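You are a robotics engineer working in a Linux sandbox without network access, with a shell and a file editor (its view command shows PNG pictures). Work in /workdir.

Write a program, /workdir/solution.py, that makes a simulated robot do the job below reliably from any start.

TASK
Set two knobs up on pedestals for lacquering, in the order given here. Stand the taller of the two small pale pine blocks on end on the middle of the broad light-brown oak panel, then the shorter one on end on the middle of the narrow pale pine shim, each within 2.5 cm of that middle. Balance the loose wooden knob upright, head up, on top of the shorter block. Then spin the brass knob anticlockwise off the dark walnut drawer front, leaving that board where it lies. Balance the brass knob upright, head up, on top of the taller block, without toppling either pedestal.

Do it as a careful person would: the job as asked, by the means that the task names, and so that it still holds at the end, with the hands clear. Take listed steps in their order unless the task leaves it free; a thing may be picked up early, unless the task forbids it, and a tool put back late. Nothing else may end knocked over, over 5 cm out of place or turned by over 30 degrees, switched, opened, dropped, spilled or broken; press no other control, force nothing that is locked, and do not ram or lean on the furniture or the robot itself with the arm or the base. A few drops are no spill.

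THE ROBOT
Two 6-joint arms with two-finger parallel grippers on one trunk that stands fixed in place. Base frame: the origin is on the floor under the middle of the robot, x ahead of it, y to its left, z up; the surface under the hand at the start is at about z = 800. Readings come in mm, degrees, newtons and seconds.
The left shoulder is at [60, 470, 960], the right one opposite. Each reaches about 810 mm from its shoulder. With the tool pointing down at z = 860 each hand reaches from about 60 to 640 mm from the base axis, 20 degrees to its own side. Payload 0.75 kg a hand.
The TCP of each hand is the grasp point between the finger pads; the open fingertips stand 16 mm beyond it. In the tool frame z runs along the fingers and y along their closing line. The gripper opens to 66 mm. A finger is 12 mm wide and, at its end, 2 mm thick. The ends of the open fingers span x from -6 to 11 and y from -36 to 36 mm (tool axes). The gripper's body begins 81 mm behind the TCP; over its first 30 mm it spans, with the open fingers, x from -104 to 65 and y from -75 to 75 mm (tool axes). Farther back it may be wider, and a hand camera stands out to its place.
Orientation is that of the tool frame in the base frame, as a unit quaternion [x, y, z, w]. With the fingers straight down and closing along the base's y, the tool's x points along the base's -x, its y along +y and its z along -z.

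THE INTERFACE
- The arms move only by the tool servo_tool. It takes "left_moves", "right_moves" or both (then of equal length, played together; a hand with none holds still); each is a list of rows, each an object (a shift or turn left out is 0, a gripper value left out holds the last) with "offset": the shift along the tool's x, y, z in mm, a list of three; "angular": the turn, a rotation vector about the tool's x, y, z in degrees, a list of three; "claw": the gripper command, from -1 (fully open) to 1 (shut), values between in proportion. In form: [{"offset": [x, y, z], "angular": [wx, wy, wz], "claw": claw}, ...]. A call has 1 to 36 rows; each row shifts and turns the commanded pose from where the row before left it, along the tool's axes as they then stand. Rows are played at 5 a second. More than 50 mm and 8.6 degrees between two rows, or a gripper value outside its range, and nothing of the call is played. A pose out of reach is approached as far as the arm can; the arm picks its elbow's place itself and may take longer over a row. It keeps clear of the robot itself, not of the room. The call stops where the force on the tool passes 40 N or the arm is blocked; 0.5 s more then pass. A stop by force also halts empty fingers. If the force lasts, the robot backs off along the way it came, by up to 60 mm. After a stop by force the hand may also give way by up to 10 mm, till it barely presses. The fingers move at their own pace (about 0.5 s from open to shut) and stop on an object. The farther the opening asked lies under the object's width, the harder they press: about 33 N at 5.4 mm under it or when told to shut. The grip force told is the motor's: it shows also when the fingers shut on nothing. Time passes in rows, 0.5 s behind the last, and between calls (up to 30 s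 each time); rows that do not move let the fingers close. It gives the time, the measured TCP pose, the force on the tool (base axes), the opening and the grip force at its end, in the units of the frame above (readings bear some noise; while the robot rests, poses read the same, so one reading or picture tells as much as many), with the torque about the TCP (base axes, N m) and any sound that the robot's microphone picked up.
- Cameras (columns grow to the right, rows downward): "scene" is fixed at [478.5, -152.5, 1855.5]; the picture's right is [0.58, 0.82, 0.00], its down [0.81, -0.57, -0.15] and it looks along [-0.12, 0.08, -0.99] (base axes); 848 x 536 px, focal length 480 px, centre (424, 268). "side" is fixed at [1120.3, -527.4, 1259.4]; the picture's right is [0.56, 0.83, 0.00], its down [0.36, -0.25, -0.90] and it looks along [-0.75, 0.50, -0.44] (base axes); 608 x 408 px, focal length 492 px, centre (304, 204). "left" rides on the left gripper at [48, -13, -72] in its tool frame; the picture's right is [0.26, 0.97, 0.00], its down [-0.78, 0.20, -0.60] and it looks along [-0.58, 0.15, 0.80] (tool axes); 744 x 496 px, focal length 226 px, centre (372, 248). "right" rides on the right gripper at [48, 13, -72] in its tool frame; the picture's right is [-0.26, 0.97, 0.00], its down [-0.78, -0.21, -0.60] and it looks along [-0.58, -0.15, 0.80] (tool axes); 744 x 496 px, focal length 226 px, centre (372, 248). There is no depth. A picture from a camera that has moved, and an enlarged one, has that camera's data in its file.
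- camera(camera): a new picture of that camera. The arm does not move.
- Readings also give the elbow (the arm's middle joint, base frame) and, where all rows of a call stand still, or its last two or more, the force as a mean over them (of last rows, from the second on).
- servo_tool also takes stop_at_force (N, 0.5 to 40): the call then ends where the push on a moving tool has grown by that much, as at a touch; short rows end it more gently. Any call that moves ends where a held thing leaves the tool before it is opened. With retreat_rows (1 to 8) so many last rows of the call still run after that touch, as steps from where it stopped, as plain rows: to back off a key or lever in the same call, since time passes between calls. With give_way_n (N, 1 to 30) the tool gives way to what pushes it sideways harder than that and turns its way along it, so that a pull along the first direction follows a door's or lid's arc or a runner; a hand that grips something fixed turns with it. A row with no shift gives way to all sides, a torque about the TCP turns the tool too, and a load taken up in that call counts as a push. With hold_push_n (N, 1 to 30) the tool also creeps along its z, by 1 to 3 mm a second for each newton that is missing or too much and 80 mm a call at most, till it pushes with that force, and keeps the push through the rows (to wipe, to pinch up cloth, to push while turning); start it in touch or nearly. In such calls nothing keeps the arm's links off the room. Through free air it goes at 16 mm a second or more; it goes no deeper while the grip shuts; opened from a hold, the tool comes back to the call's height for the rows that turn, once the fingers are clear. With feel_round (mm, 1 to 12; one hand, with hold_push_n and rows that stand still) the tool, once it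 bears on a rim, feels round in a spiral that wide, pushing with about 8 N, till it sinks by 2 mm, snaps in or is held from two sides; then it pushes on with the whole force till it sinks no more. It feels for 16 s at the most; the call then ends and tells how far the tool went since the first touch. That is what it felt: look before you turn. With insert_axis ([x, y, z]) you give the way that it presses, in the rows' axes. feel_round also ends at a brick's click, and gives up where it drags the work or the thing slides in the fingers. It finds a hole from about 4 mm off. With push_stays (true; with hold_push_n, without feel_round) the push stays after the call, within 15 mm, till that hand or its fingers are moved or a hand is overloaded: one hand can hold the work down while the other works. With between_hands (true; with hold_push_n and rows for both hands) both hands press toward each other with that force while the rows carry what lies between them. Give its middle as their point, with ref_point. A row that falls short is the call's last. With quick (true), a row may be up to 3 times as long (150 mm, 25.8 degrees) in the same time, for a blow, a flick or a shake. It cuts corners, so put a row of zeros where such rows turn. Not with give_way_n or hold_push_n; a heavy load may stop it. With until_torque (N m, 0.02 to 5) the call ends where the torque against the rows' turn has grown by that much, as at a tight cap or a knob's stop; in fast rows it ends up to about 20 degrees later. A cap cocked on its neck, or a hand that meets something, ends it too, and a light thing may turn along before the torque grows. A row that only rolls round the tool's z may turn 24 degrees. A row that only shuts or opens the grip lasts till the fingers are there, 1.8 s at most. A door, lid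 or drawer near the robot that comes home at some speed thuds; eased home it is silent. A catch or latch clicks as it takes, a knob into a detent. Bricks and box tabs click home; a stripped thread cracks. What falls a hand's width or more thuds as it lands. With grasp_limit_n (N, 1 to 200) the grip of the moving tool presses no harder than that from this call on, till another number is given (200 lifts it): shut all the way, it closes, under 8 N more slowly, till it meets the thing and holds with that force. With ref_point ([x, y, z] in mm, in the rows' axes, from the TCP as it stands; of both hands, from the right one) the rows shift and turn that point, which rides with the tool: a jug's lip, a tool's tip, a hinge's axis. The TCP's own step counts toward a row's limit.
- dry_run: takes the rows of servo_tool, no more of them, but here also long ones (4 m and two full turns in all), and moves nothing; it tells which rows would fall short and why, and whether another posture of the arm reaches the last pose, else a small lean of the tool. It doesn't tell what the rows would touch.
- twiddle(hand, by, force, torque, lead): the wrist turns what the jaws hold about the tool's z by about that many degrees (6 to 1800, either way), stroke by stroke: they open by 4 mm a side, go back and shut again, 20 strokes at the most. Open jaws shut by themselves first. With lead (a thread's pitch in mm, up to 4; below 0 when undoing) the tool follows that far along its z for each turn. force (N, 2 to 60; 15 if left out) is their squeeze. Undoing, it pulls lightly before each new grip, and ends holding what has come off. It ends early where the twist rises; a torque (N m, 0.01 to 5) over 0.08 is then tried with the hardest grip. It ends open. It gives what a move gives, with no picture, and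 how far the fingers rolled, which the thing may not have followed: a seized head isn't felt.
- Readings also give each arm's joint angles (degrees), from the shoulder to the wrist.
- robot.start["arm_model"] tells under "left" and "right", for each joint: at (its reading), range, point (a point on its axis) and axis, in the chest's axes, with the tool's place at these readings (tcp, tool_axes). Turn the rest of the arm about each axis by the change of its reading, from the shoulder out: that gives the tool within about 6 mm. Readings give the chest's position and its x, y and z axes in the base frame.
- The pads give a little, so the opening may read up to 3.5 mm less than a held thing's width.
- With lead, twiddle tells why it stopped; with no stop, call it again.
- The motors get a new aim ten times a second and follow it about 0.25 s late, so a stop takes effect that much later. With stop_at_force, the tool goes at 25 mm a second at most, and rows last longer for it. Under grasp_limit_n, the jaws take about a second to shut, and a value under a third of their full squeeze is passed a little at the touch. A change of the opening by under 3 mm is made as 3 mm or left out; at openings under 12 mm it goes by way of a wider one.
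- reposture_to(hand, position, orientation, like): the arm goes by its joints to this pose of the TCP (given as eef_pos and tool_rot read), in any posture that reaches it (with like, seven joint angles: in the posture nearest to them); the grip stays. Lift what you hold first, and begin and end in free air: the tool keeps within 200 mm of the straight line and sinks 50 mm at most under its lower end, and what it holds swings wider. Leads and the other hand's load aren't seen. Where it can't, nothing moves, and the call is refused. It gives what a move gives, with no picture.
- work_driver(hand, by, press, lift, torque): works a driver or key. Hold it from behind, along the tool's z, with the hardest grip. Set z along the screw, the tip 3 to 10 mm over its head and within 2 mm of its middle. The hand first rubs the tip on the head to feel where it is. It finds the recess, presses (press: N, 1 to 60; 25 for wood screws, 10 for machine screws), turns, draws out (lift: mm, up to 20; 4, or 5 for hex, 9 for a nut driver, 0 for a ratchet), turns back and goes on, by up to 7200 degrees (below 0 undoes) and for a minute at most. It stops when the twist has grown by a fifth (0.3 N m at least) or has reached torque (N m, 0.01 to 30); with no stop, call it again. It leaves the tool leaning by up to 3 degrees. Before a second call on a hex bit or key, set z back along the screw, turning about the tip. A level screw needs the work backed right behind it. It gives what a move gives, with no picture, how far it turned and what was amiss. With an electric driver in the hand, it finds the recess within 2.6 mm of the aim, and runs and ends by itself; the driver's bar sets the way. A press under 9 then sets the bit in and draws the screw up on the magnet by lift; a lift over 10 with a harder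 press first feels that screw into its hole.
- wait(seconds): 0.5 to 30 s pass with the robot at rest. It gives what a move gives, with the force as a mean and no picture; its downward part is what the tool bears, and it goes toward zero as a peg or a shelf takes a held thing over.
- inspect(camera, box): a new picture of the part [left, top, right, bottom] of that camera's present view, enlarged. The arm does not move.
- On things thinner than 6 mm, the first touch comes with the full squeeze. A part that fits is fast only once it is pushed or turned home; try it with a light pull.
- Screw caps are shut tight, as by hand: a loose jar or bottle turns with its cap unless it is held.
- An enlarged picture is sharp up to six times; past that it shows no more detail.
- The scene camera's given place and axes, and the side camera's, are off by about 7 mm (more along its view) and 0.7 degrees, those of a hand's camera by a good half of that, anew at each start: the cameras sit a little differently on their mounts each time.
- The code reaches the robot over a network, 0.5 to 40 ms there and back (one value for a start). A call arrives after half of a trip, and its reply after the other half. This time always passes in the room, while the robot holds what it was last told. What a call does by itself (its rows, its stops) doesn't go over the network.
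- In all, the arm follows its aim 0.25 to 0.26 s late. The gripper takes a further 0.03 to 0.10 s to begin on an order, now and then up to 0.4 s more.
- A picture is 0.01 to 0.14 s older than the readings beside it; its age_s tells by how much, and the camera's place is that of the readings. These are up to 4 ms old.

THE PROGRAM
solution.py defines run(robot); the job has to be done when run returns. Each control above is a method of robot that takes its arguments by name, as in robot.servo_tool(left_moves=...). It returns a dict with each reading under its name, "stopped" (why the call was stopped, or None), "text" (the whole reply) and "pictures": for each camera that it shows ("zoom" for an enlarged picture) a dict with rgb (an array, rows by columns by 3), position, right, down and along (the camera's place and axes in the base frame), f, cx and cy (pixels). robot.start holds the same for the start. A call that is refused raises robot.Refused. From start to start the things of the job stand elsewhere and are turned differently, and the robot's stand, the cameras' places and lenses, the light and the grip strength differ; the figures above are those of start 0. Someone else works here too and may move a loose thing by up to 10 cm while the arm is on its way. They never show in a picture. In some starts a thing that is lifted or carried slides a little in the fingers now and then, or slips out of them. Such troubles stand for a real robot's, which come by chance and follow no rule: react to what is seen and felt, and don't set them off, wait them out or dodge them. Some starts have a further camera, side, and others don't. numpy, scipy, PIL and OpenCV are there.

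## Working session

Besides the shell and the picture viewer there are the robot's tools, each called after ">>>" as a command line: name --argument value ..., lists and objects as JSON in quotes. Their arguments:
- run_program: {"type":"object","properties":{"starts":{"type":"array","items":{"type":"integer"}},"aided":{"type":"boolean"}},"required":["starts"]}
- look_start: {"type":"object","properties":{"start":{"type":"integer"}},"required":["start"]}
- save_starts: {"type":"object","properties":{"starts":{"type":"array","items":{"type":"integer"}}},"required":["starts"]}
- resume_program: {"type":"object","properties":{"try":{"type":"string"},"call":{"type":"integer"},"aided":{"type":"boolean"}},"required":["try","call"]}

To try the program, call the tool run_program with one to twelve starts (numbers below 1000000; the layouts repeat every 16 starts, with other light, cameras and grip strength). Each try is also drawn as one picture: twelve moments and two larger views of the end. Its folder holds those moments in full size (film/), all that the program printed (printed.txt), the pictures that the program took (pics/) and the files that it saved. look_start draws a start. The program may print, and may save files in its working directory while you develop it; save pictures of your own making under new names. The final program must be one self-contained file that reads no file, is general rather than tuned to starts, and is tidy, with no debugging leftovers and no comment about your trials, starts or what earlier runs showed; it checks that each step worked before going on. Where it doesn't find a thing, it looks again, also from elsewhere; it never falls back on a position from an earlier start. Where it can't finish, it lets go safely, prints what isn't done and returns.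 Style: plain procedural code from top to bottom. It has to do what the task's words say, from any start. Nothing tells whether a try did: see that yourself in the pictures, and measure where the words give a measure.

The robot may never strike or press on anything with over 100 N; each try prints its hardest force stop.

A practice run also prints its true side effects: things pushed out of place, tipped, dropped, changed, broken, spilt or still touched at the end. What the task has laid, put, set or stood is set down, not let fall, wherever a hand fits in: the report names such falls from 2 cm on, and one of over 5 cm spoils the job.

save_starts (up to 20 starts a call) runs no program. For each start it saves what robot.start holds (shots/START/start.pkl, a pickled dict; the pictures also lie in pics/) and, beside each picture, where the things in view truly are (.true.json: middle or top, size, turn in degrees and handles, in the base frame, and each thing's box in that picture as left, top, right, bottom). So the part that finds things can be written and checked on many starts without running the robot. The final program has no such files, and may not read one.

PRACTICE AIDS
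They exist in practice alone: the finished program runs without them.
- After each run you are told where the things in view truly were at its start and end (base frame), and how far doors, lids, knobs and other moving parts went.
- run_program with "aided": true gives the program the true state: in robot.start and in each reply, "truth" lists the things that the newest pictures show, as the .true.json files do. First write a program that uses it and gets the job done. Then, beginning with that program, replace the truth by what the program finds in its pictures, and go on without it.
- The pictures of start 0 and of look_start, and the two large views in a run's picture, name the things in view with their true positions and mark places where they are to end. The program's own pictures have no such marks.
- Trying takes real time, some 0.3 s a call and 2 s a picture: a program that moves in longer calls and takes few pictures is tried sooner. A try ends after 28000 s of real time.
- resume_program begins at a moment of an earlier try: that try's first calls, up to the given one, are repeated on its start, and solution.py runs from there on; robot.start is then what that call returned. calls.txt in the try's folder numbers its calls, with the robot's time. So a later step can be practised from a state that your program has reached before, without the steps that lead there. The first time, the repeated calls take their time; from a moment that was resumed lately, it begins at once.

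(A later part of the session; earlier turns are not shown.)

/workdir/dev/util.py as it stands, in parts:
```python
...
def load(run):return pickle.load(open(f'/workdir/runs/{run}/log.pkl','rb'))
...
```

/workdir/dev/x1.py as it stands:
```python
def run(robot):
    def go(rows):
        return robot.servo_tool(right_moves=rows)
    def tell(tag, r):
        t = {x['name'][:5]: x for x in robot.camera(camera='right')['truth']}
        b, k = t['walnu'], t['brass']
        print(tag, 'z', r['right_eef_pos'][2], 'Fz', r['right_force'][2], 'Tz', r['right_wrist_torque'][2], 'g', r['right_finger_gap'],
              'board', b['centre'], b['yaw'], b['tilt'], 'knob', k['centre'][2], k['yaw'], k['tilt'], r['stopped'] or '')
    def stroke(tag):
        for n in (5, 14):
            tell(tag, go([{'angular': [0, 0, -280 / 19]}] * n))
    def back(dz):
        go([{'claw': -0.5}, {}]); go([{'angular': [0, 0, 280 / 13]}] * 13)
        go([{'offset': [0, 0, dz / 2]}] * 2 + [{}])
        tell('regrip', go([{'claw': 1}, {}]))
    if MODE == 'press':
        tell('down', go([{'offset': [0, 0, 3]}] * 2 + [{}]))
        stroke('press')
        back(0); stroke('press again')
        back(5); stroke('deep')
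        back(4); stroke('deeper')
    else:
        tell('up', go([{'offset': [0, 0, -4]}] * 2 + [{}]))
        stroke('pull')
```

>>> run_program --starts '[204,221,238,255,272,289,306,323,340,357,374,391]'

```text
start 204: the program ran to its end; ended at 284 s after 200 calls; force stops 0; side effects: none; picture: runs/024_start204/film.png
truly, at the start (base frame, mm): pine block middle [279.0, -273.0, 835.0], turned 93.0 degrees; oak panel middle [683.0, -251.0, 808.0], turned -57.0 degrees; pine block middle [387.0, 302.0, 825.0], turned -33.0 degrees; pine shim middle [554.0, 45.0, 807.0], turned -96.0 degrees; large oak knob middle [457.0, 213.0, 820.0], turned -137.0 degrees; walnut drawer front middle [370.0, -20.0, 810.0], turned -90.0 degrees; brass knob middle [370.0, -20.0, 836.0], turned -90.0 degrees; sanding sleeve middle [447.0, -500.0, 820.0], turned 10.0 degrees
truly, at the end (base frame, mm): pine block middle [685.0, -249.0, 851.0], turned 20.0 degrees; oak panel middle [683.0, -251.0, 808.0], turned -57.0 degrees; pine block middle [555.0, 45.0, 839.0], turned -131.0 degrees; pine shim middle [554.0, 45.0, 807.0], turned -96.0 degrees; large oak knob middle [555.0, 44.0, 884.0], turned 153.0 degrees; walnut drawer front middle [368.0, -21.0, 810.0], turned -90.0 degrees; brass knob middle [685.0, -248.0, 902.0], turned -16.0 degrees; sanding sleeve middle [424.0, -628.0, 820.0], turned 35.0 degrees; sanding sleeve middle [447.0, -500.0, 820.0], turned 10.0 degrees
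Both knobs stand on their pedestals.

start 221: the program ran to its end; ended at 218 s after 161 calls; force stops 0; side effects: none; picture: runs/024_start221/film.png
truly, at the start (base frame, mm): pine block middle [349.0, -308.0, 835.0], turned 76.0 degrees; oak panel middle [579.0, -286.0, 808.0], turned -150.0 degrees; pine block middle [285.0, 243.0, 825.0], turned -147.0 degrees; pine shim middle [582.0, 179.0, 807.0], turned -125.0 degrees; large oak knob middle [426.0, 184.0, 820.0], turned 130.0 degrees; walnut drawer front middle [370.0, -70.0, 810.0], turned -90.0 degrees; brass knob middle [370.0, -70.0, 836.0], turned -90.0 degrees
truly, at the end (base frame, mm): pine block middle [579.0, -286.0, 851.0], turned 111.0 degrees; oak panel middle [579.0, -286.0, 808.0], turned -149.0 degrees; pine block middle [582.0, 179.0, 839.0], turned 153.0 degrees; pine shim middle [582.0, 179.0, 807.0], turned -125.0 degrees; large oak knob middle [582.0, 179.0, 884.0], turned 177.0 degrees; walnut drawer front middle [371.0, -70.0, 810.0], turned -90.0 degrees; brass knob middle [579.0, -287.0, 902.0], turned -62.0 degrees; sanding sleeve middle [447.0, -550.0, 820.0], turned 10.0 degrees; sanding sleeve middle [424.0, -678.0, 820.0], turned 35.0 degrees
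Both knobs stand on their pedestals.

start 238: the program ran to its end; ended at 222 s after 165 calls; force stops 0; side effects: none; picture: runs/024_start238/film.png
truly, at the start (base frame, mm): pine block middle [255.0, -157.0, 835.0], turned 17.0 degrees; oak panel middle [617.0, -271.0, 808.0], turned -172.0 degrees; pine block middle [271.0, 215.0, 825.0], turned 91.0 degrees; pine shim middle [563.0, 241.0, 807.0], turned -97.0 degrees; large oak knob middle [414.0, 238.0, 820.0], turned -24.0 degrees; walnut drawer front middle [370.0, -20.0, 810.0], turned -90.0 degrees; brass knob middle [370.0, -20.0, 836.0], turned -90.0 degrees
truly, at the end (base frame, mm): pine block middle [614.0, -269.0, 851.0], turned 20.0 degrees; oak panel middle [617.0, -271.0, 808.0], turned -172.0 degrees; pine block middle [564.0, 240.0, 839.0], turned 156.0 degrees; pine shim middle [563.0, 241.0, 807.0], turned -97.0 degrees; large oak knob middle [564.0, 240.0, 884.0], turned -19.0 degrees; walnut drawer front middle [370.0, -20.0, 810.0], turned -90.0 degrees; brass knob middle [614.0, -268.0, 902.0], turned -40.0 degrees; sanding sleeve middle [424.0, -628.0, 820.0], turned 35.0 degrees; sanding sleeve middle [447.0, -500.0, 820.0], turned 10.0 degrees
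Both knobs stand on their pedestals.

start 255: the program ran to its end; ended at 239 s after 168 calls; force stops 0; side effects: none; picture: runs/024_start255/film.png
truly, at the start (base frame, mm): pine block middle [267.0, -296.0, 835.0], turned 158.0 degrees; oak panel middle [649.0, -128.0, 808.0], turned 142.0 degrees; pine block middle [481.0, 287.0, 825.0], turned -126.0 degrees; pine shim middle [646.0, 102.0, 807.0], turned -88.0 degrees; large oak knob middle [404.0, 316.0, 820.0], turned -7.0 degrees; walnut drawer front middle [370.0, 30.0, 810.0], turned -90.0 degrees; brass knob middle [370.0, 30.0, 836.0], turned -90.0 degrees; sanding sleeve middle [447.0, -450.0, 820.0], turned 10.0 degrees
truly, at the end (base frame, mm): pine block middle [650.0, -128.0, 851.0], turned -164.0 degrees; oak panel middle [649.0, -128.0, 808.0], turned 142.0 degrees; pine block middle [646.0, 101.0, 839.0], turned -16.0 degrees; pine shim middle [646.0, 102.0, 807.0], turned -88.0 degrees; large oak knob middle [645.0, 101.0, 884.0], turned -84.0 degrees; walnut drawer front middle [369.0, 31.0, 810.0], turned -90.0 degrees; brass knob middle [651.0, -129.0, 902.0], turned -97.0 degrees; sanding sleeve middle [424.0, -578.0, 820.0], turned 35.0 degrees; sanding sleeve middle [447.0, -450.0, 820.0], turned 10.0 degrees
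Both knobs stand on their pedestals.

start 272: the program ran to its end; ended at 193 s after 140 calls; force stops 0; side effects: none; picture: runs/024_start272/film.png
truly, at the start (base frame, mm): pine block middle [282.0, -327.0, 835.0], turned -104.0 degrees; oak panel middle [548.0, -342.0, 808.0], turned -98.0 degrees; pine block middle [363.0, 182.0, 825.0], turned 95.0 degrees; pine shim middle [683.0, 138.0, 807.0], turned 56.0 degrees; large oak knob middle [452.0, 206.0, 820.0], turned 59.0 degrees; walnut drawer front middle [370.0, -20.0, 810.0], turned -90.0 degrees; brass knob middle [370.0, -20.0, 836.0], turned -90.0 degrees
truly, at the end (base frame, mm): pine block middle [549.0, -341.0, 851.0], turned -165.0 degrees; oak panel middle [548.0, -342.0, 808.0], turned -98.0 degrees; pine block middle [683.0, 136.0, 839.0], turned 77.0 degrees; pine shim middle [683.0, 138.0, 807.0], turned 56.0 degrees; large oak knob middle [682.0, 137.0, 884.0], turned 137.0 degrees; walnut drawer front middle [370.0, -21.0, 810.0], turned -90.0 degrees; brass knob middle [549.0, -342.0, 902.0], turned -71.0 degrees; sanding sleeve middle [424.0, -628.0, 820.0], turned 35.0 degrees; sanding sleeve middle [447.0, -500.0, 820.0], turned 10.0 degrees
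Both knobs stand on their pedestals.

start 289: the program ran to its end; ended at 242 s after 177 calls; force stops 3, the hardest at 40 N; side effects: none; picture: runs/024_start289/film.png
truly, at the start (base frame, mm): pine block middle [500.0, -341.0, 835.0], turned 1.0 degrees; oak panel middle [702.0, -358.0, 808.0], turned -161.0 degrees; pine block middle [435.0, 87.0, 825.0], turned -143.0 degrees; pine shim middle [567.0, -84.0, 807.0], turned 97.0 degrees; large oak knob middle [520.0, 100.0, 820.0], turned -59.0 degrees; walnut drawer front middle [420.0, -120.0, 810.0], turned -90.0 degrees; brass knob middle [420.0, -120.0, 836.0], turned -90.0 degrees; sanding sleeve middle [497.0, -600.0, 820.0], turned 10.0 degrees; sanding sleeve middle [474.0, -728.0, 820.0], turned 35.0 degrees
truly, at the end (base frame, mm): pine block middle [702.0, -359.0, 851.0], turned -79.0 degrees; oak panel middle [702.0, -358.0, 808.0], turned -162.0 degrees; pine block middle [568.0, -83.0, 839.0], turned -111.0 degrees; pine shim middle [567.0, -84.0, 807.0], turned 97.0 degrees; large oak knob middle [568.0, -81.0, 884.0], turned -20.0 degrees; walnut drawer front middle [420.0, -120.0, 810.0], turned -90.0 degrees; brass knob middle [703.0, -359.0, 902.0], turned -27.0 degrees; sanding sleeve middle [497.0, -600.0, 820.0], turned 10.0 degrees; sanding sleeve middle [474.0, -728.0, 820.0], turned 35.0 degrees
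Setback: the left arm was stopped: stopped in row 4 (left hand): the force on the tool passed its limit at 40 N (the readings are from after the stop); the commanded pose is now the measured one.
Setback: the left arm was stopped: stopped in row 3 (left hand): the force on the tool passed its limit at 40 N (the readings are from after the stop); the commanded pose is now the measured one.
Setback: the left arm was stopped: stopped in row 4 (left hand): the force on the tool passed its limit at 40 N (the readings are from after the stop); the commanded pose is now the measured one.
Both knobs stand on their pedestals.

start 306: the program ran to its end; ended at 260 s after 179 calls; force stops 0; side effects: none; picture: runs/024_start306/film.png
truly, at the start (base frame, mm): pine block middle [374.0, -308.0, 835.0], turned 158.0 degrees; oak panel middle [669.0, -125.0, 808.0], turned -114.0 degrees; pine block middle [347.0, 214.0, 825.0], turned -99.0 degrees; pine shim middle [690.0, 178.0, 807.0], turned -75.0 degrees; large oak knob middle [483.0, 273.0, 820.0], turned 144.0 degrees; walnut drawer front middle [420.0, -20.0, 810.0], turned -90.0 degrees; brass knob middle [420.0, -20.0, 836.0], turned -90.0 degrees; sanding sleeve middle [497.0, -500.0, 820.0], turned 10.0 degrees
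truly, at the end (base frame, mm): pine block middle [670.0, -123.0, 851.0], turned -165.0 degrees; oak panel middle [669.0, -125.0, 808.0], turned -114.0 degrees; pine block middle [690.0, 179.0, 839.0], turned -27.0 degrees; pine shim middle [690.0, 178.0, 807.0], turned -75.0 degrees; large oak knob middle [690.0, 180.0, 884.0], turned 87.0 degrees; walnut drawer front middle [421.0, -21.0, 810.0], turned 25.0 degrees; brass knob middle [671.0, -122.0, 902.0], turned -142.0 degrees; sanding sleeve middle [474.0, -628.0, 820.0], turned 35.0 degrees; sanding sleeve middle [497.0, -500.0, 820.0], turned 10.0 degrees
Setback: the drawer front is not where it was.
Both knobs stand on their pedestals.

start 323: the program ran to its end; ended at 238 s after 164 calls; force stops 0; side effects: none; picture: runs/024_start323/film.png
truly, at the start (base frame, mm): pine block middle [323.0, -272.0, 835.0], turned -61.0 degrees; oak panel middle [583.0, -174.0, 808.0], turned 63.0 degrees; pine block middle [473.0, 311.0, 825.0], turned 90.0 degrees; pine shim middle [665.0, 124.0, 807.0], turned -135.0 degrees; large oak knob middle [412.0, 278.0, 820.0], turned -15.0 degrees; walnut drawer front middle [370.0, 30.0, 810.0], turned -90.0 degrees; brass knob middle [370.0, 30.0, 836.0], turned -90.0 degrees
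truly, at the end (base frame, mm): pine block middle [584.0, -173.0, 851.0], turned -150.0 degrees; oak panel middle [583.0, -174.0, 808.0], turned 63.0 degrees; pine block middle [665.0, 124.0, 839.0], turned 151.0 degrees; pine shim middle [665.0, 124.0, 807.0], turned -135.0 degrees; large oak knob middle [664.0, 124.0, 884.0], turned 60.0 degrees; walnut drawer front middle [370.0, 30.0, 810.0], turned -90.0 degrees; brass knob middle [584.0, -173.0, 902.0], turned -52.0 degrees; sanding sleeve middle [424.0, -578.0, 820.0], turned 35.0 degrees; sanding sleeve middle [447.0, -450.0, 820.0], turned 10.0 degrees
Both knobs stand on their pedestals.

start 340: the program ran to its end; ended at 221 s after 163 calls; force stops 0; side effects: none; picture: runs/024_start340/film.png
truly, at the start (base frame, mm): pine block middle [441.0, -305.0, 835.0], turned 159.0 degrees; oak panel middle [607.0, -111.0, 808.0], turned 135.0 degrees; pine block middle [335.0, 235.0, 825.0], turned -165.0 degrees; pine shim middle [577.0, 240.0, 807.0], turned -26.0 degrees; large oak knob middle [409.0, 307.0, 820.0], turned 172.0 degrees; walnut drawer front middle [370.0, -20.0, 810.0], turned -90.0 degrees; brass knob middle [370.0, -20.0, 836.0], turned -90.0 degrees
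truly, at the end (base frame, mm): pine block middle [609.0, -111.0, 851.0], turned -147.0 degrees; oak panel middle [607.0, -111.0, 808.0], turned 135.0 degrees; pine block middle [578.0, 239.0, 839.0], turned -114.0 degrees; pine shim middle [577.0, 240.0, 807.0], turned -26.0 degrees; large oak knob middle [578.0, 238.0, 884.0], turned 132.0 degrees; walnut drawer front middle [370.0, -20.0, 810.0], turned -90.0 degrees; brass knob middle [609.0, -111.0, 902.0], turned -122.0 degrees; sanding sleeve middle [424.0, -628.0, 820.0], turned 35.0 degrees; sanding sleeve middle [447.0, -500.0, 820.0], turned 10.0 degrees
Both knobs stand on their pedestals.

start 357: the program ran to its end; ended at 181 s after 132 calls; force stops 0; side effects: none; picture: runs/024_start357/film.png
truly, at the start (base frame, mm): pine block middle [286.0, -327.0, 835.0], turned -44.0 degrees; oak panel middle [478.0, -363.0, 808.0], turned 103.0 degrees; pine block middle [327.0, 127.0, 825.0], turned 164.0 degrees; pine shim middle [671.0, 127.0, 807.0], turned 13.0 degrees; large oak knob middle [433.0, 197.0, 820.0], turned -64.0 degrees; walnut drawer front middle [370.0, -70.0, 810.0], turned -90.0 degrees; brass knob middle [370.0, -70.0, 836.0], turned -90.0 degrees
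truly, at the end (base frame, mm): pine block middle [478.0, -363.0, 851.0], turned -77.0 degrees; oak panel middle [478.0, -363.0, 808.0], turned 103.0 degrees; pine block middle [672.0, 125.0, 839.0], turned -120.0 degrees; pine shim middle [671.0, 127.0, 807.0], turned 13.0 degrees; large oak knob middle [671.0, 125.0, 884.0], turned -121.0 degrees; walnut drawer front middle [370.0, -70.0, 810.0], turned -90.0 degrees; brass knob middle [478.0, -363.0, 902.0], turned -65.0 degrees; sanding sleeve middle [447.0, -550.0, 820.0], turned 10.0 degrees; sanding sleeve middle [424.0, -678.0, 820.0], turned 35.0 degrees
Both knobs stand on their pedestals.

start 374: the program ran to its end; ended at 229 s after 163 calls; force stops 0; side effects: none; picture: runs/024_start374/film.png
truly, at the start (base frame, mm): pine block middle [418.0, -284.0, 835.0], turned -84.0 degrees; oak panel middle [614.0, -223.0, 808.0], turned 148.0 degrees; pine block middle [380.0, 154.0, 825.0], turned -1.0 degrees; pine shim middle [607.0, 85.0, 807.0], turned 62.0 degrees; large oak knob middle [414.0, 216.0, 820.0], turned -85.0 degrees; walnut drawer front middle [370.0, -70.0, 810.0], turned -90.0 degrees; brass knob middle [370.0, -70.0, 836.0], turned -90.0 degrees
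truly, at the end (base frame, mm): pine block middle [615.0, -221.0, 851.0], turned -155.0 degrees; oak panel middle [614.0, -223.0, 808.0], turned 148.0 degrees; pine block middle [607.0, 85.0, 839.0], turned 56.0 degrees; pine shim middle [607.0, 85.0, 807.0], turned 62.0 degrees; large oak knob middle [604.0, 84.0, 884.0], turned -1.0 degrees; walnut drawer front middle [370.0, -70.0, 810.0], turned -90.0 degrees; brass knob middle [615.0, -220.0, 902.0], turned -10.0 degrees; sanding sleeve middle [447.0, -550.0, 820.0], turned 10.0 degrees; sanding sleeve middle [424.0, -678.0, 820.0], turned 35.0 degrees
Both knobs stand on their pedestals.

start 391: the program ran to its end; ended at 227 s after 166 calls; force stops 0; side effects: none; picture: runs/024_start391/film.png
truly, at the start (base frame, mm): pine block middle [392.0, -406.0, 835.0], turned -107.0 degrees; oak panel middle [643.0, -235.0, 808.0], turned -166.0 degrees; pine block middle [387.0, 118.0, 825.0], turned -35.0 degrees; pine shim middle [663.0, 180.0, 807.0], turned 119.0 degrees; large oak knob middle [455.0, 235.0, 820.0], turned 100.0 degrees; walnut drawer front middle [370.0, -70.0, 810.0], turned -90.0 degrees; brass knob middle [370.0, -70.0, 836.0], turned -90.0 degrees; sanding sleeve middle [447.0, -550.0, 820.0], turned 10.0 degrees
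truly, at the end (base frame, mm): pine block middle [644.0, -234.0, 851.0], turned -158.0 degrees; oak panel middle [643.0, -235.0, 808.0], turned -166.0 degrees; pine block middle [663.0, 179.0, 839.0], turned 80.0 degrees; pine shim middle [663.0, 180.0, 807.0], turned 119.0 degrees; large oak knob middle [663.0, 180.0, 884.0], turned 58.0 degrees; walnut drawer front middle [369.0, -70.0, 810.0], turned -90.0 degrees; brass knob middle [644.0, -231.0, 902.0], turned -21.0 degrees; sanding sleeve middle [447.0, -550.0, 820.0], turned 10.0 degrees; sanding sleeve middle [424.0, -678.0, 820.0], turned 35.0 degrees
Both knobs stand on their pedestals.
```

```bash
cd /workdir/runs; sed -n '85,140p' 024_start306/calls.txt | tr '\n' ';'; echo; ls 024_start306/pics | grep png | tail -42 | tr '\n' ' '; echo; echo; cat 024_start289/calls.txt | cut -c1-60 | sed -n '36,112p' | tr '\n' ';'
```

```text
85 112.4 s servo_tool;86 115.5 s servo_tool;87 115.5 s camera;88 117.9 s servo_tool;89 117.9 s camera;90 119.5 s servo_tool;91 119.5 s camera;92 121.0 s servo_tool;93 121.0 s camera;94 122.6 s servo_tool;95 123.7 s servo_tool;96 126.2 s servo_tool;97 127.5 s servo_tool;98 131.8 s servo_tool;99 131.9 s camera;100 132.7 s inspect;101 134.0 s inspect;102 135.1 s inspect;103 140.1 s servo_tool;104 140.1 s camera;105 142.0 s servo_tool;106 142.0 s camera;107 143.5 s servo_tool;108 143.6 s camera;109 145.4 s servo_tool;110 145.4 s camera;111 147.6 s servo_tool;112 151.9 s servo_tool;113 152.0 s camera;114 153.5 s servo_tool;115 155.8 s servo_tool;116 163.7 s servo_tool;117 165.0 s servo_tool;118 165.0 s camera;119 165.9 s inspect;120 167.1 s inspect;121 168.3 s inspect;122 173.3 s servo_tool;123 173.3 s camera;124 175.2 s servo_tool;125 175.2 s camera;126 176.9 s servo_tool;127 176.9 s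 camera;128 178.6 s servo_tool;129 178.6 s camera;130 181.0 s servo_tool;131 185.3 s servo_tool;132 185.4 s camera;133 187.4 s servo_tool;134 187.4 s camera;135 189.2 s servo_tool;136 190.4 s servo_tool;137 196.2 s servo_tool;138 196.2 s camera;139 198.6 s servo_tool;140 198.6 s camera;
105_left.png 107_left.png 109_left.png 111_left.png 119_scene.png 120_zoom.png 121_zoom.png 122_zoom.png 125_right.png 127_right.png 129_right.png 131_right.png 135_right.png 142_scene.png 143_zoom.png 144_zoom.png 145_zoom.png 147_right.png 150_right.png 152_right.png 154_right.png 158_right.png 160_right.png 165_right.png 167_right.png 169_right.png 171_right.png 178_scene.png 179_zoom.png 180_zoom.png 181_zoom.png 183_right.png 186_right.png 188_right.png 190_right.png 196_right.png 198_right.png 200_right.png 202_right.png 208_scene.png 209_zoom.png 210_zoom.png 

36 50.4 s servo_tool;37 50.4 s camera;38 51.3 s inspect;39 52.0 s inspect;40 52.6 s inspect;41 53.1 s inspect;42 59.8 s servo_tool;43 59.8 s camera;44 61.6 s servo_tool;45 61.6 s camera;46 63.2 s servo_tool;47 63.2 s camera;48 64.9 s servo_tool;49 65.0 s camera;50 66.3 s servo_tool;51 66.3 s camera;52 67.6 s servo_tool;53 67.7 s camera;54 69.0 s servo_tool;55 69.0 s camera;56 71.3 s servo_tool;57 73.1 s servo_tool;58 74.2 s servo_tool;59 77.4 s servo_tool;60 77.4 s camera;61 79.8 s servo_tool;62 79.9 s camera;63 81.7 s servo_tool;64 81.7 s camera;65 83.5 s servo_tool;66 83.5 s camera;67 85.1 s servo_tool;68 86.3 s servo_tool;69 88.8 s servo_tool;70 90.4 s servo_tool;71 94.8 s servo_tool;72 94.8 s camera;73 95.7 s inspect;74 97.0 s inspect;75 97.5 s inspect;76 98.0 s inspect;77 104.7 s servo_tool;78 104.7 s camera;79 106.9 s servo_tool;80 107.0 s camera;81 108.8 s servo_tool;82 108.9 s camera;83 110.6 s servo_tool;84 110.6 s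 camera;85 112.5 s servo_tool;86 114.2 s servo_tool;87 115.2 s servo_tool;88 118.4 s servo_tool;89 118.4 s camera;90 120.8 s servo_tool;91 120.8 s camera;92 122.6 s servo_tool;93 122.7 s camera;94 124.3 s servo_tool;95 124.3 s camera;96 126.2 s servo_tool;97 127.3 s servo_tool;98 128.6 s servo_tool;99 130.2 s servo_tool;100 131.3 s servo_tool;101 132.4 s servo_tool;102 133.4 s servo_tool;103 134.6 s servo_tool;104 135.6 s servo_tool;105 140.9 s servo_tool;106 141.0 s camera;107 141.8 s inspect;108 143.0 s inspect;109 144.0 s inspect;110 148.6 s servo_tool;111 148.6 s camera;112 150.6 s servo_tool;
```

View /workdir/runs/024_start306/film.png

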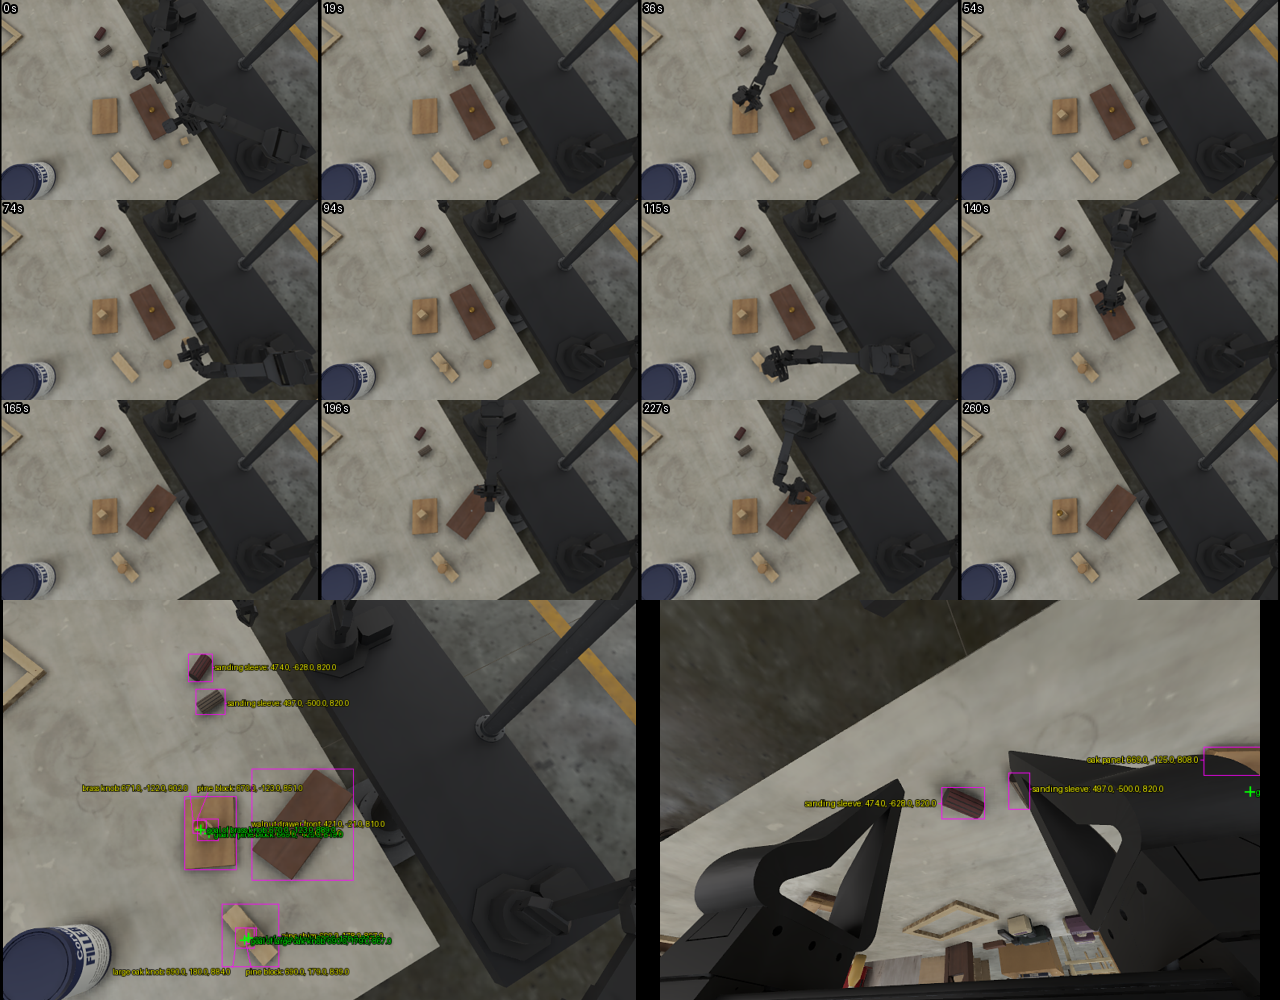

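View /workdir/runs/024_start289/film.png

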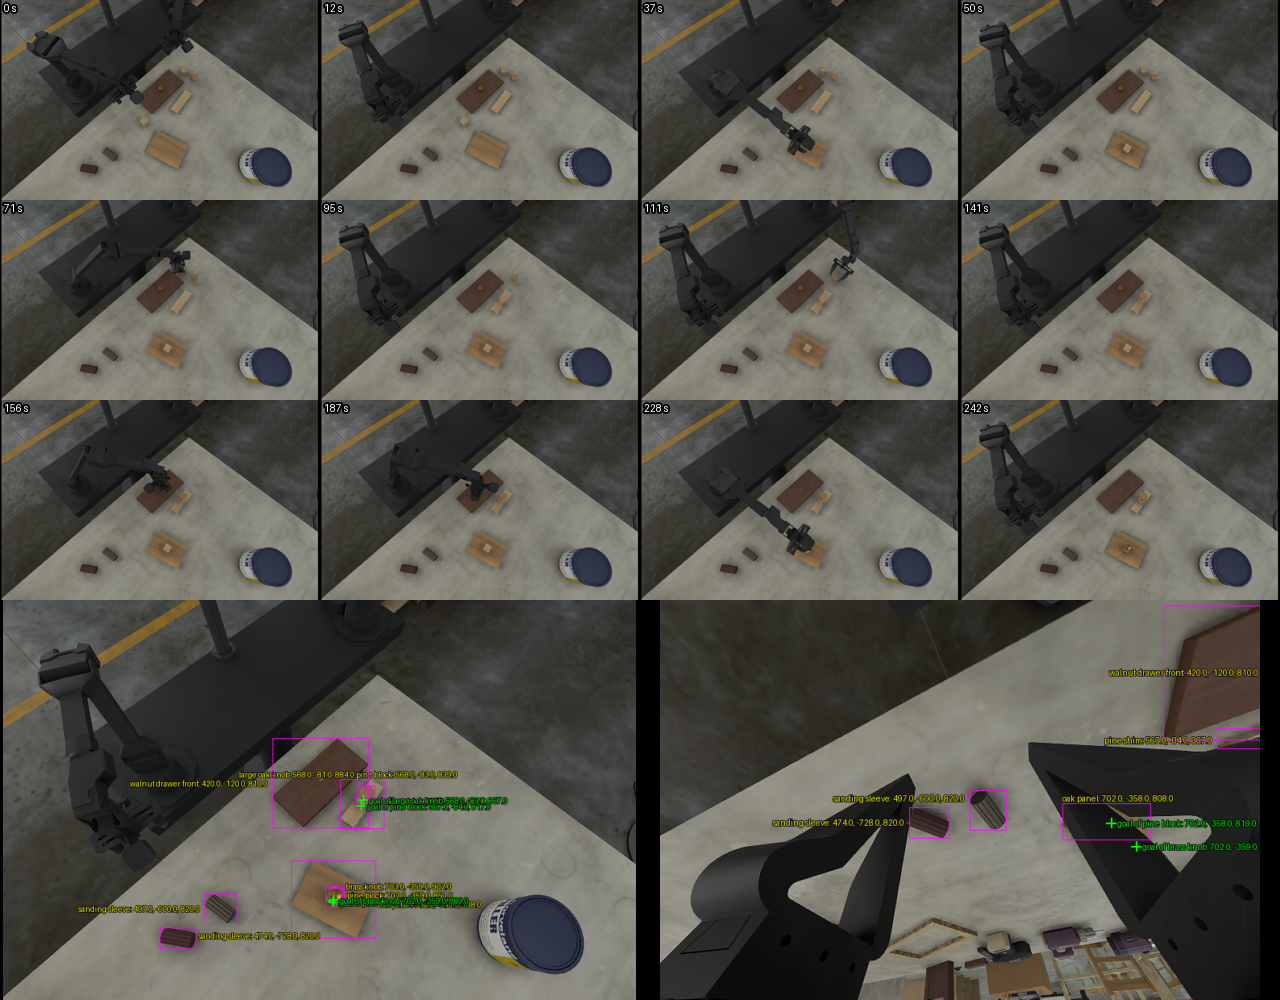

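```bash
cd /workdir/dev; python - <<'E'
s=open('x1.py').read()
s=s[:s.index("    def stroke(tag):")]+'''    print(robot.start['right_eef_pos'], robot.start['right_force'], robot.start['right_wrist_torque'], robot.start['right_grip_force'])
    tell('start', robot.start)
    for n in (1, 1, 1, 2, 2, 4, 8):
        r = go([{'angular': [0, 0, -280 / 19]}] * n); tell(f'{n} {r["right_force"]}', r)
'''
open('x4.py','w').write(s)
E
cp x4.py ../solution.py; for n in 125 127 129 131 135 152 154 158; do python -c "import json;print($n,json.load(open('/workdir/runs/024_start306/pics/${n}_right.json'))['position'])"; done
```

```text
125 [431.5, 31.7, 980.1]
127 [431.7, 30.4, 947.9]
129 [432.0, 30.1, 936.5]
131 [431.2, 29.6, 919.8]
135 [471.4, -24.1, 921.0]
152 [432.7, 28.7, 934.2]
154 [433.2, 28.0, 918.6]
158 [470.1, -23.3, 918.1]
```

>>> resume_program --try "024_start306" --call 111 --aided true

```text
start 306: the program ran to its end; ended at 156 s after 15 calls; force stops 0; side effects: knob front/cap is still touched; picture: runs/025_start306/film.png
truly, at the start (base frame, mm): pine block middle [374.0, -308.0, 835.0], turned 158.0 degrees; oak panel middle [669.0, -125.0, 808.0], turned -114.0 degrees; pine block middle [347.0, 214.0, 825.0], turned -99.0 degrees; pine shim middle [690.0, 178.0, 807.0], turned -75.0 degrees; large oak knob middle [483.0, 273.0, 820.0], turned 144.0 degrees; walnut drawer front middle [420.0, -20.0, 810.0], turned -90.0 degrees; brass knob middle [420.0, -20.0, 836.0], turned -90.0 degrees; sanding sleeve middle [497.0, -500.0, 820.0], turned 10.0 degrees
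truly, at the end (base frame, mm): pine block middle [670.0, -123.0, 851.0], turned -165.0 degrees; oak panel middle [669.0, -125.0, 808.0], turned -114.0 degrees; pine block middle [690.0, 179.0, 839.0], turned -27.0 degrees; pine shim middle [690.0, 178.0, 807.0], turned -75.0 degrees; large oak knob middle [690.0, 180.0, 884.0], turned 87.0 degrees; walnut drawer front middle [421.0, -21.0, 810.0], turned 2.0 degrees; brass knob middle [421.0, -21.0, 839.0], turned -170.0 degrees
[421.0, -19.5, 845.5] [1.9, 3.3, 0.3] [0.26, -0.1, 0.04] 25.2
start z 845.5 Fz 0.3 Tz 0.04 g 31.4 board [420.0, -20.0, 810.0] -90.0 0 knob 837.0 -90.0 0 
1 [-15.2, -19.8, -3.5] z 845.9 Fz -3.5 Tz -0.05 g 31.4 board [420.0, -22.0, 810.0] -85.0 0 knob 837.0 -76.0 0 
1 [-4.0, -5.7, 0.5] z 847.5 Fz 0.5 Tz -0.01 g 31.4 board [421.0, -22.0, 812.0] -70.0 0 knob 838.0 -61.0 0 
1 [4.0, 5.8, 0.3] z 847.3 Fz 0.3 Tz 0.05 g 31.4 board [421.0, -21.0, 812.0] -55.0 0 knob 838.0 -46.0 0 
2 [-11.3, -13.6, -1.2] z 847.0 Fz -1.2 Tz 0.02 g 31.4 board [422.0, -21.0, 811.0] -26.0 0 knob 838.0 -17.0 0 
2 [9.8, 12.3, 0.1] z 845.7 Fz 0.1 Tz -0.09 g 31.4 board [422.0, -20.0, 810.0] 2.0 0 knob 837.0 13.0 0 
4 [-1.8, -2.9, -0.1] z 845.9 Fz -0.1 Tz -0.04 g 31.4 board [422.0, -20.0, 810.0] 2.0 0 knob 837.0 71.0 0 
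8 [1.5, 1.5, -0.2] z 847.2 Fz -0.2 Tz -0.07 g 31.4 board [421.0, -21.0, 810.0] 2.0 0 knob 839.0 -171.0 0
```

```bash
cd /workdir/dev; python - <<'E'
s=open('x1.py').read().replace("def go(rows):\n        return robot.servo_tool(right_moves=rows)","def go(rows, **k):\n        return robot.servo_tool(right_moves=rows, **k)")
s=s[:s.index("    def stroke(tag):")]+'''    def odd(r): print('   ', r['time_s'], r['right_eef_pos'], [l for l in r['text'].split('\\n') if not l.startswith(('time_s', 'left', 'right', 'chest'))])
'''
open('xh.py','w').write(s)
open('x5.py','w').write(s+'''    odd(robot.start)
    r = go([{}] * 4 + [{'angular': [0, 0, -280 / 19]}] * 19, hold_push_n=5); tell('pushed', r); odd(r)
    r = go([{'claw': -0.5}, {}]); tell('open', r); odd(r)
    r = go([{'offset': [0, 0, -7]}] * 4 + [{}]); tell('up28', r); odd(r)
    r = go([{'angular': [0, 0, 280 / 13]}] * 13); tell('back', r)
    r = go([{'offset': [0, 0, 7]}] * 4 + [{}]); tell('down28', r); odd(r)
''')
E
cp x5.py ../solution.py
```

```text
(no output)
```

>>> resume_program --try "024_start306" --call 111 --aided true

```text
start 306: the program ran to its end; ended at 161 s after 10 calls; force stops 0; side effects: none; picture: runs/026_start306/film.png
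truly, at the start (base frame, mm): pine block middle [374.0, -308.0, 835.0], turned 158.0 degrees; oak panel middle [669.0, -125.0, 808.0], turned -114.0 degrees; pine block middle [347.0, 214.0, 825.0], turned -99.0 degrees; pine shim middle [690.0, 178.0, 807.0], turned -75.0 degrees; large oak knob middle [483.0, 273.0, 820.0], turned 144.0 degrees; walnut drawer front middle [420.0, -20.0, 810.0], turned -90.0 degrees; brass knob middle [420.0, -20.0, 836.0], turned -90.0 degrees; sanding sleeve middle [497.0, -500.0, 820.0], turned 10.0 degrees
truly, at the end (base frame, mm): pine block middle [670.0, -123.0, 851.0], turned -165.0 degrees; oak panel middle [669.0, -125.0, 808.0], turned -114.0 degrees; pine block middle [690.0, 179.0, 839.0], turned -27.0 degrees; pine shim middle [690.0, 178.0, 807.0], turned -75.0 degrees; large oak knob middle [690.0, 180.0, 884.0], turned 87.0 degrees; walnut drawer front middle [423.0, -17.0, 810.0], turned -90.0 degrees; brass knob middle [423.0, -17.0, 840.0], turned -170.0 degrees
    147.6 [421.0, -19.5, 845.5] []
pushed z 846.7 Fz 15.6 Tz -0.06 g 30.7 board [423.0, -17.0, 810.0] -90.0 0 knob 840.0 -171.0 0 
    152.7 [425.1, -16.6, 846.7] []
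open z 846.9 Fz -0.2 Tz -0.02 g 49.9 board [423.0, -17.0, 810.0] -90.0 0 knob 840.0 -170.0 0 
    154.8 [425.2, -16.9, 846.9] []
up28 z 853.7 Fz -5.0 Tz 0.03 g 49.9 board [423.0, -17.0, 810.0] -90.0 0 knob 840.0 -170.0 0 
    156.3 [422.1, -21.1, 853.7] []
back z 857.8 Fz 2.3 Tz -0.02 g 49.9 board [423.0, -17.0, 810.0] -90.0 0 knob 840.0 -170.0 0 
down28 z 840.2 Fz 3.5 Tz -0.02 g 49.9 board [423.0, -17.0, 810.0] -90.0 0 knob 840.0 -170.0 0 
    161.1 [425.7, -16.7, 840.2] []
```

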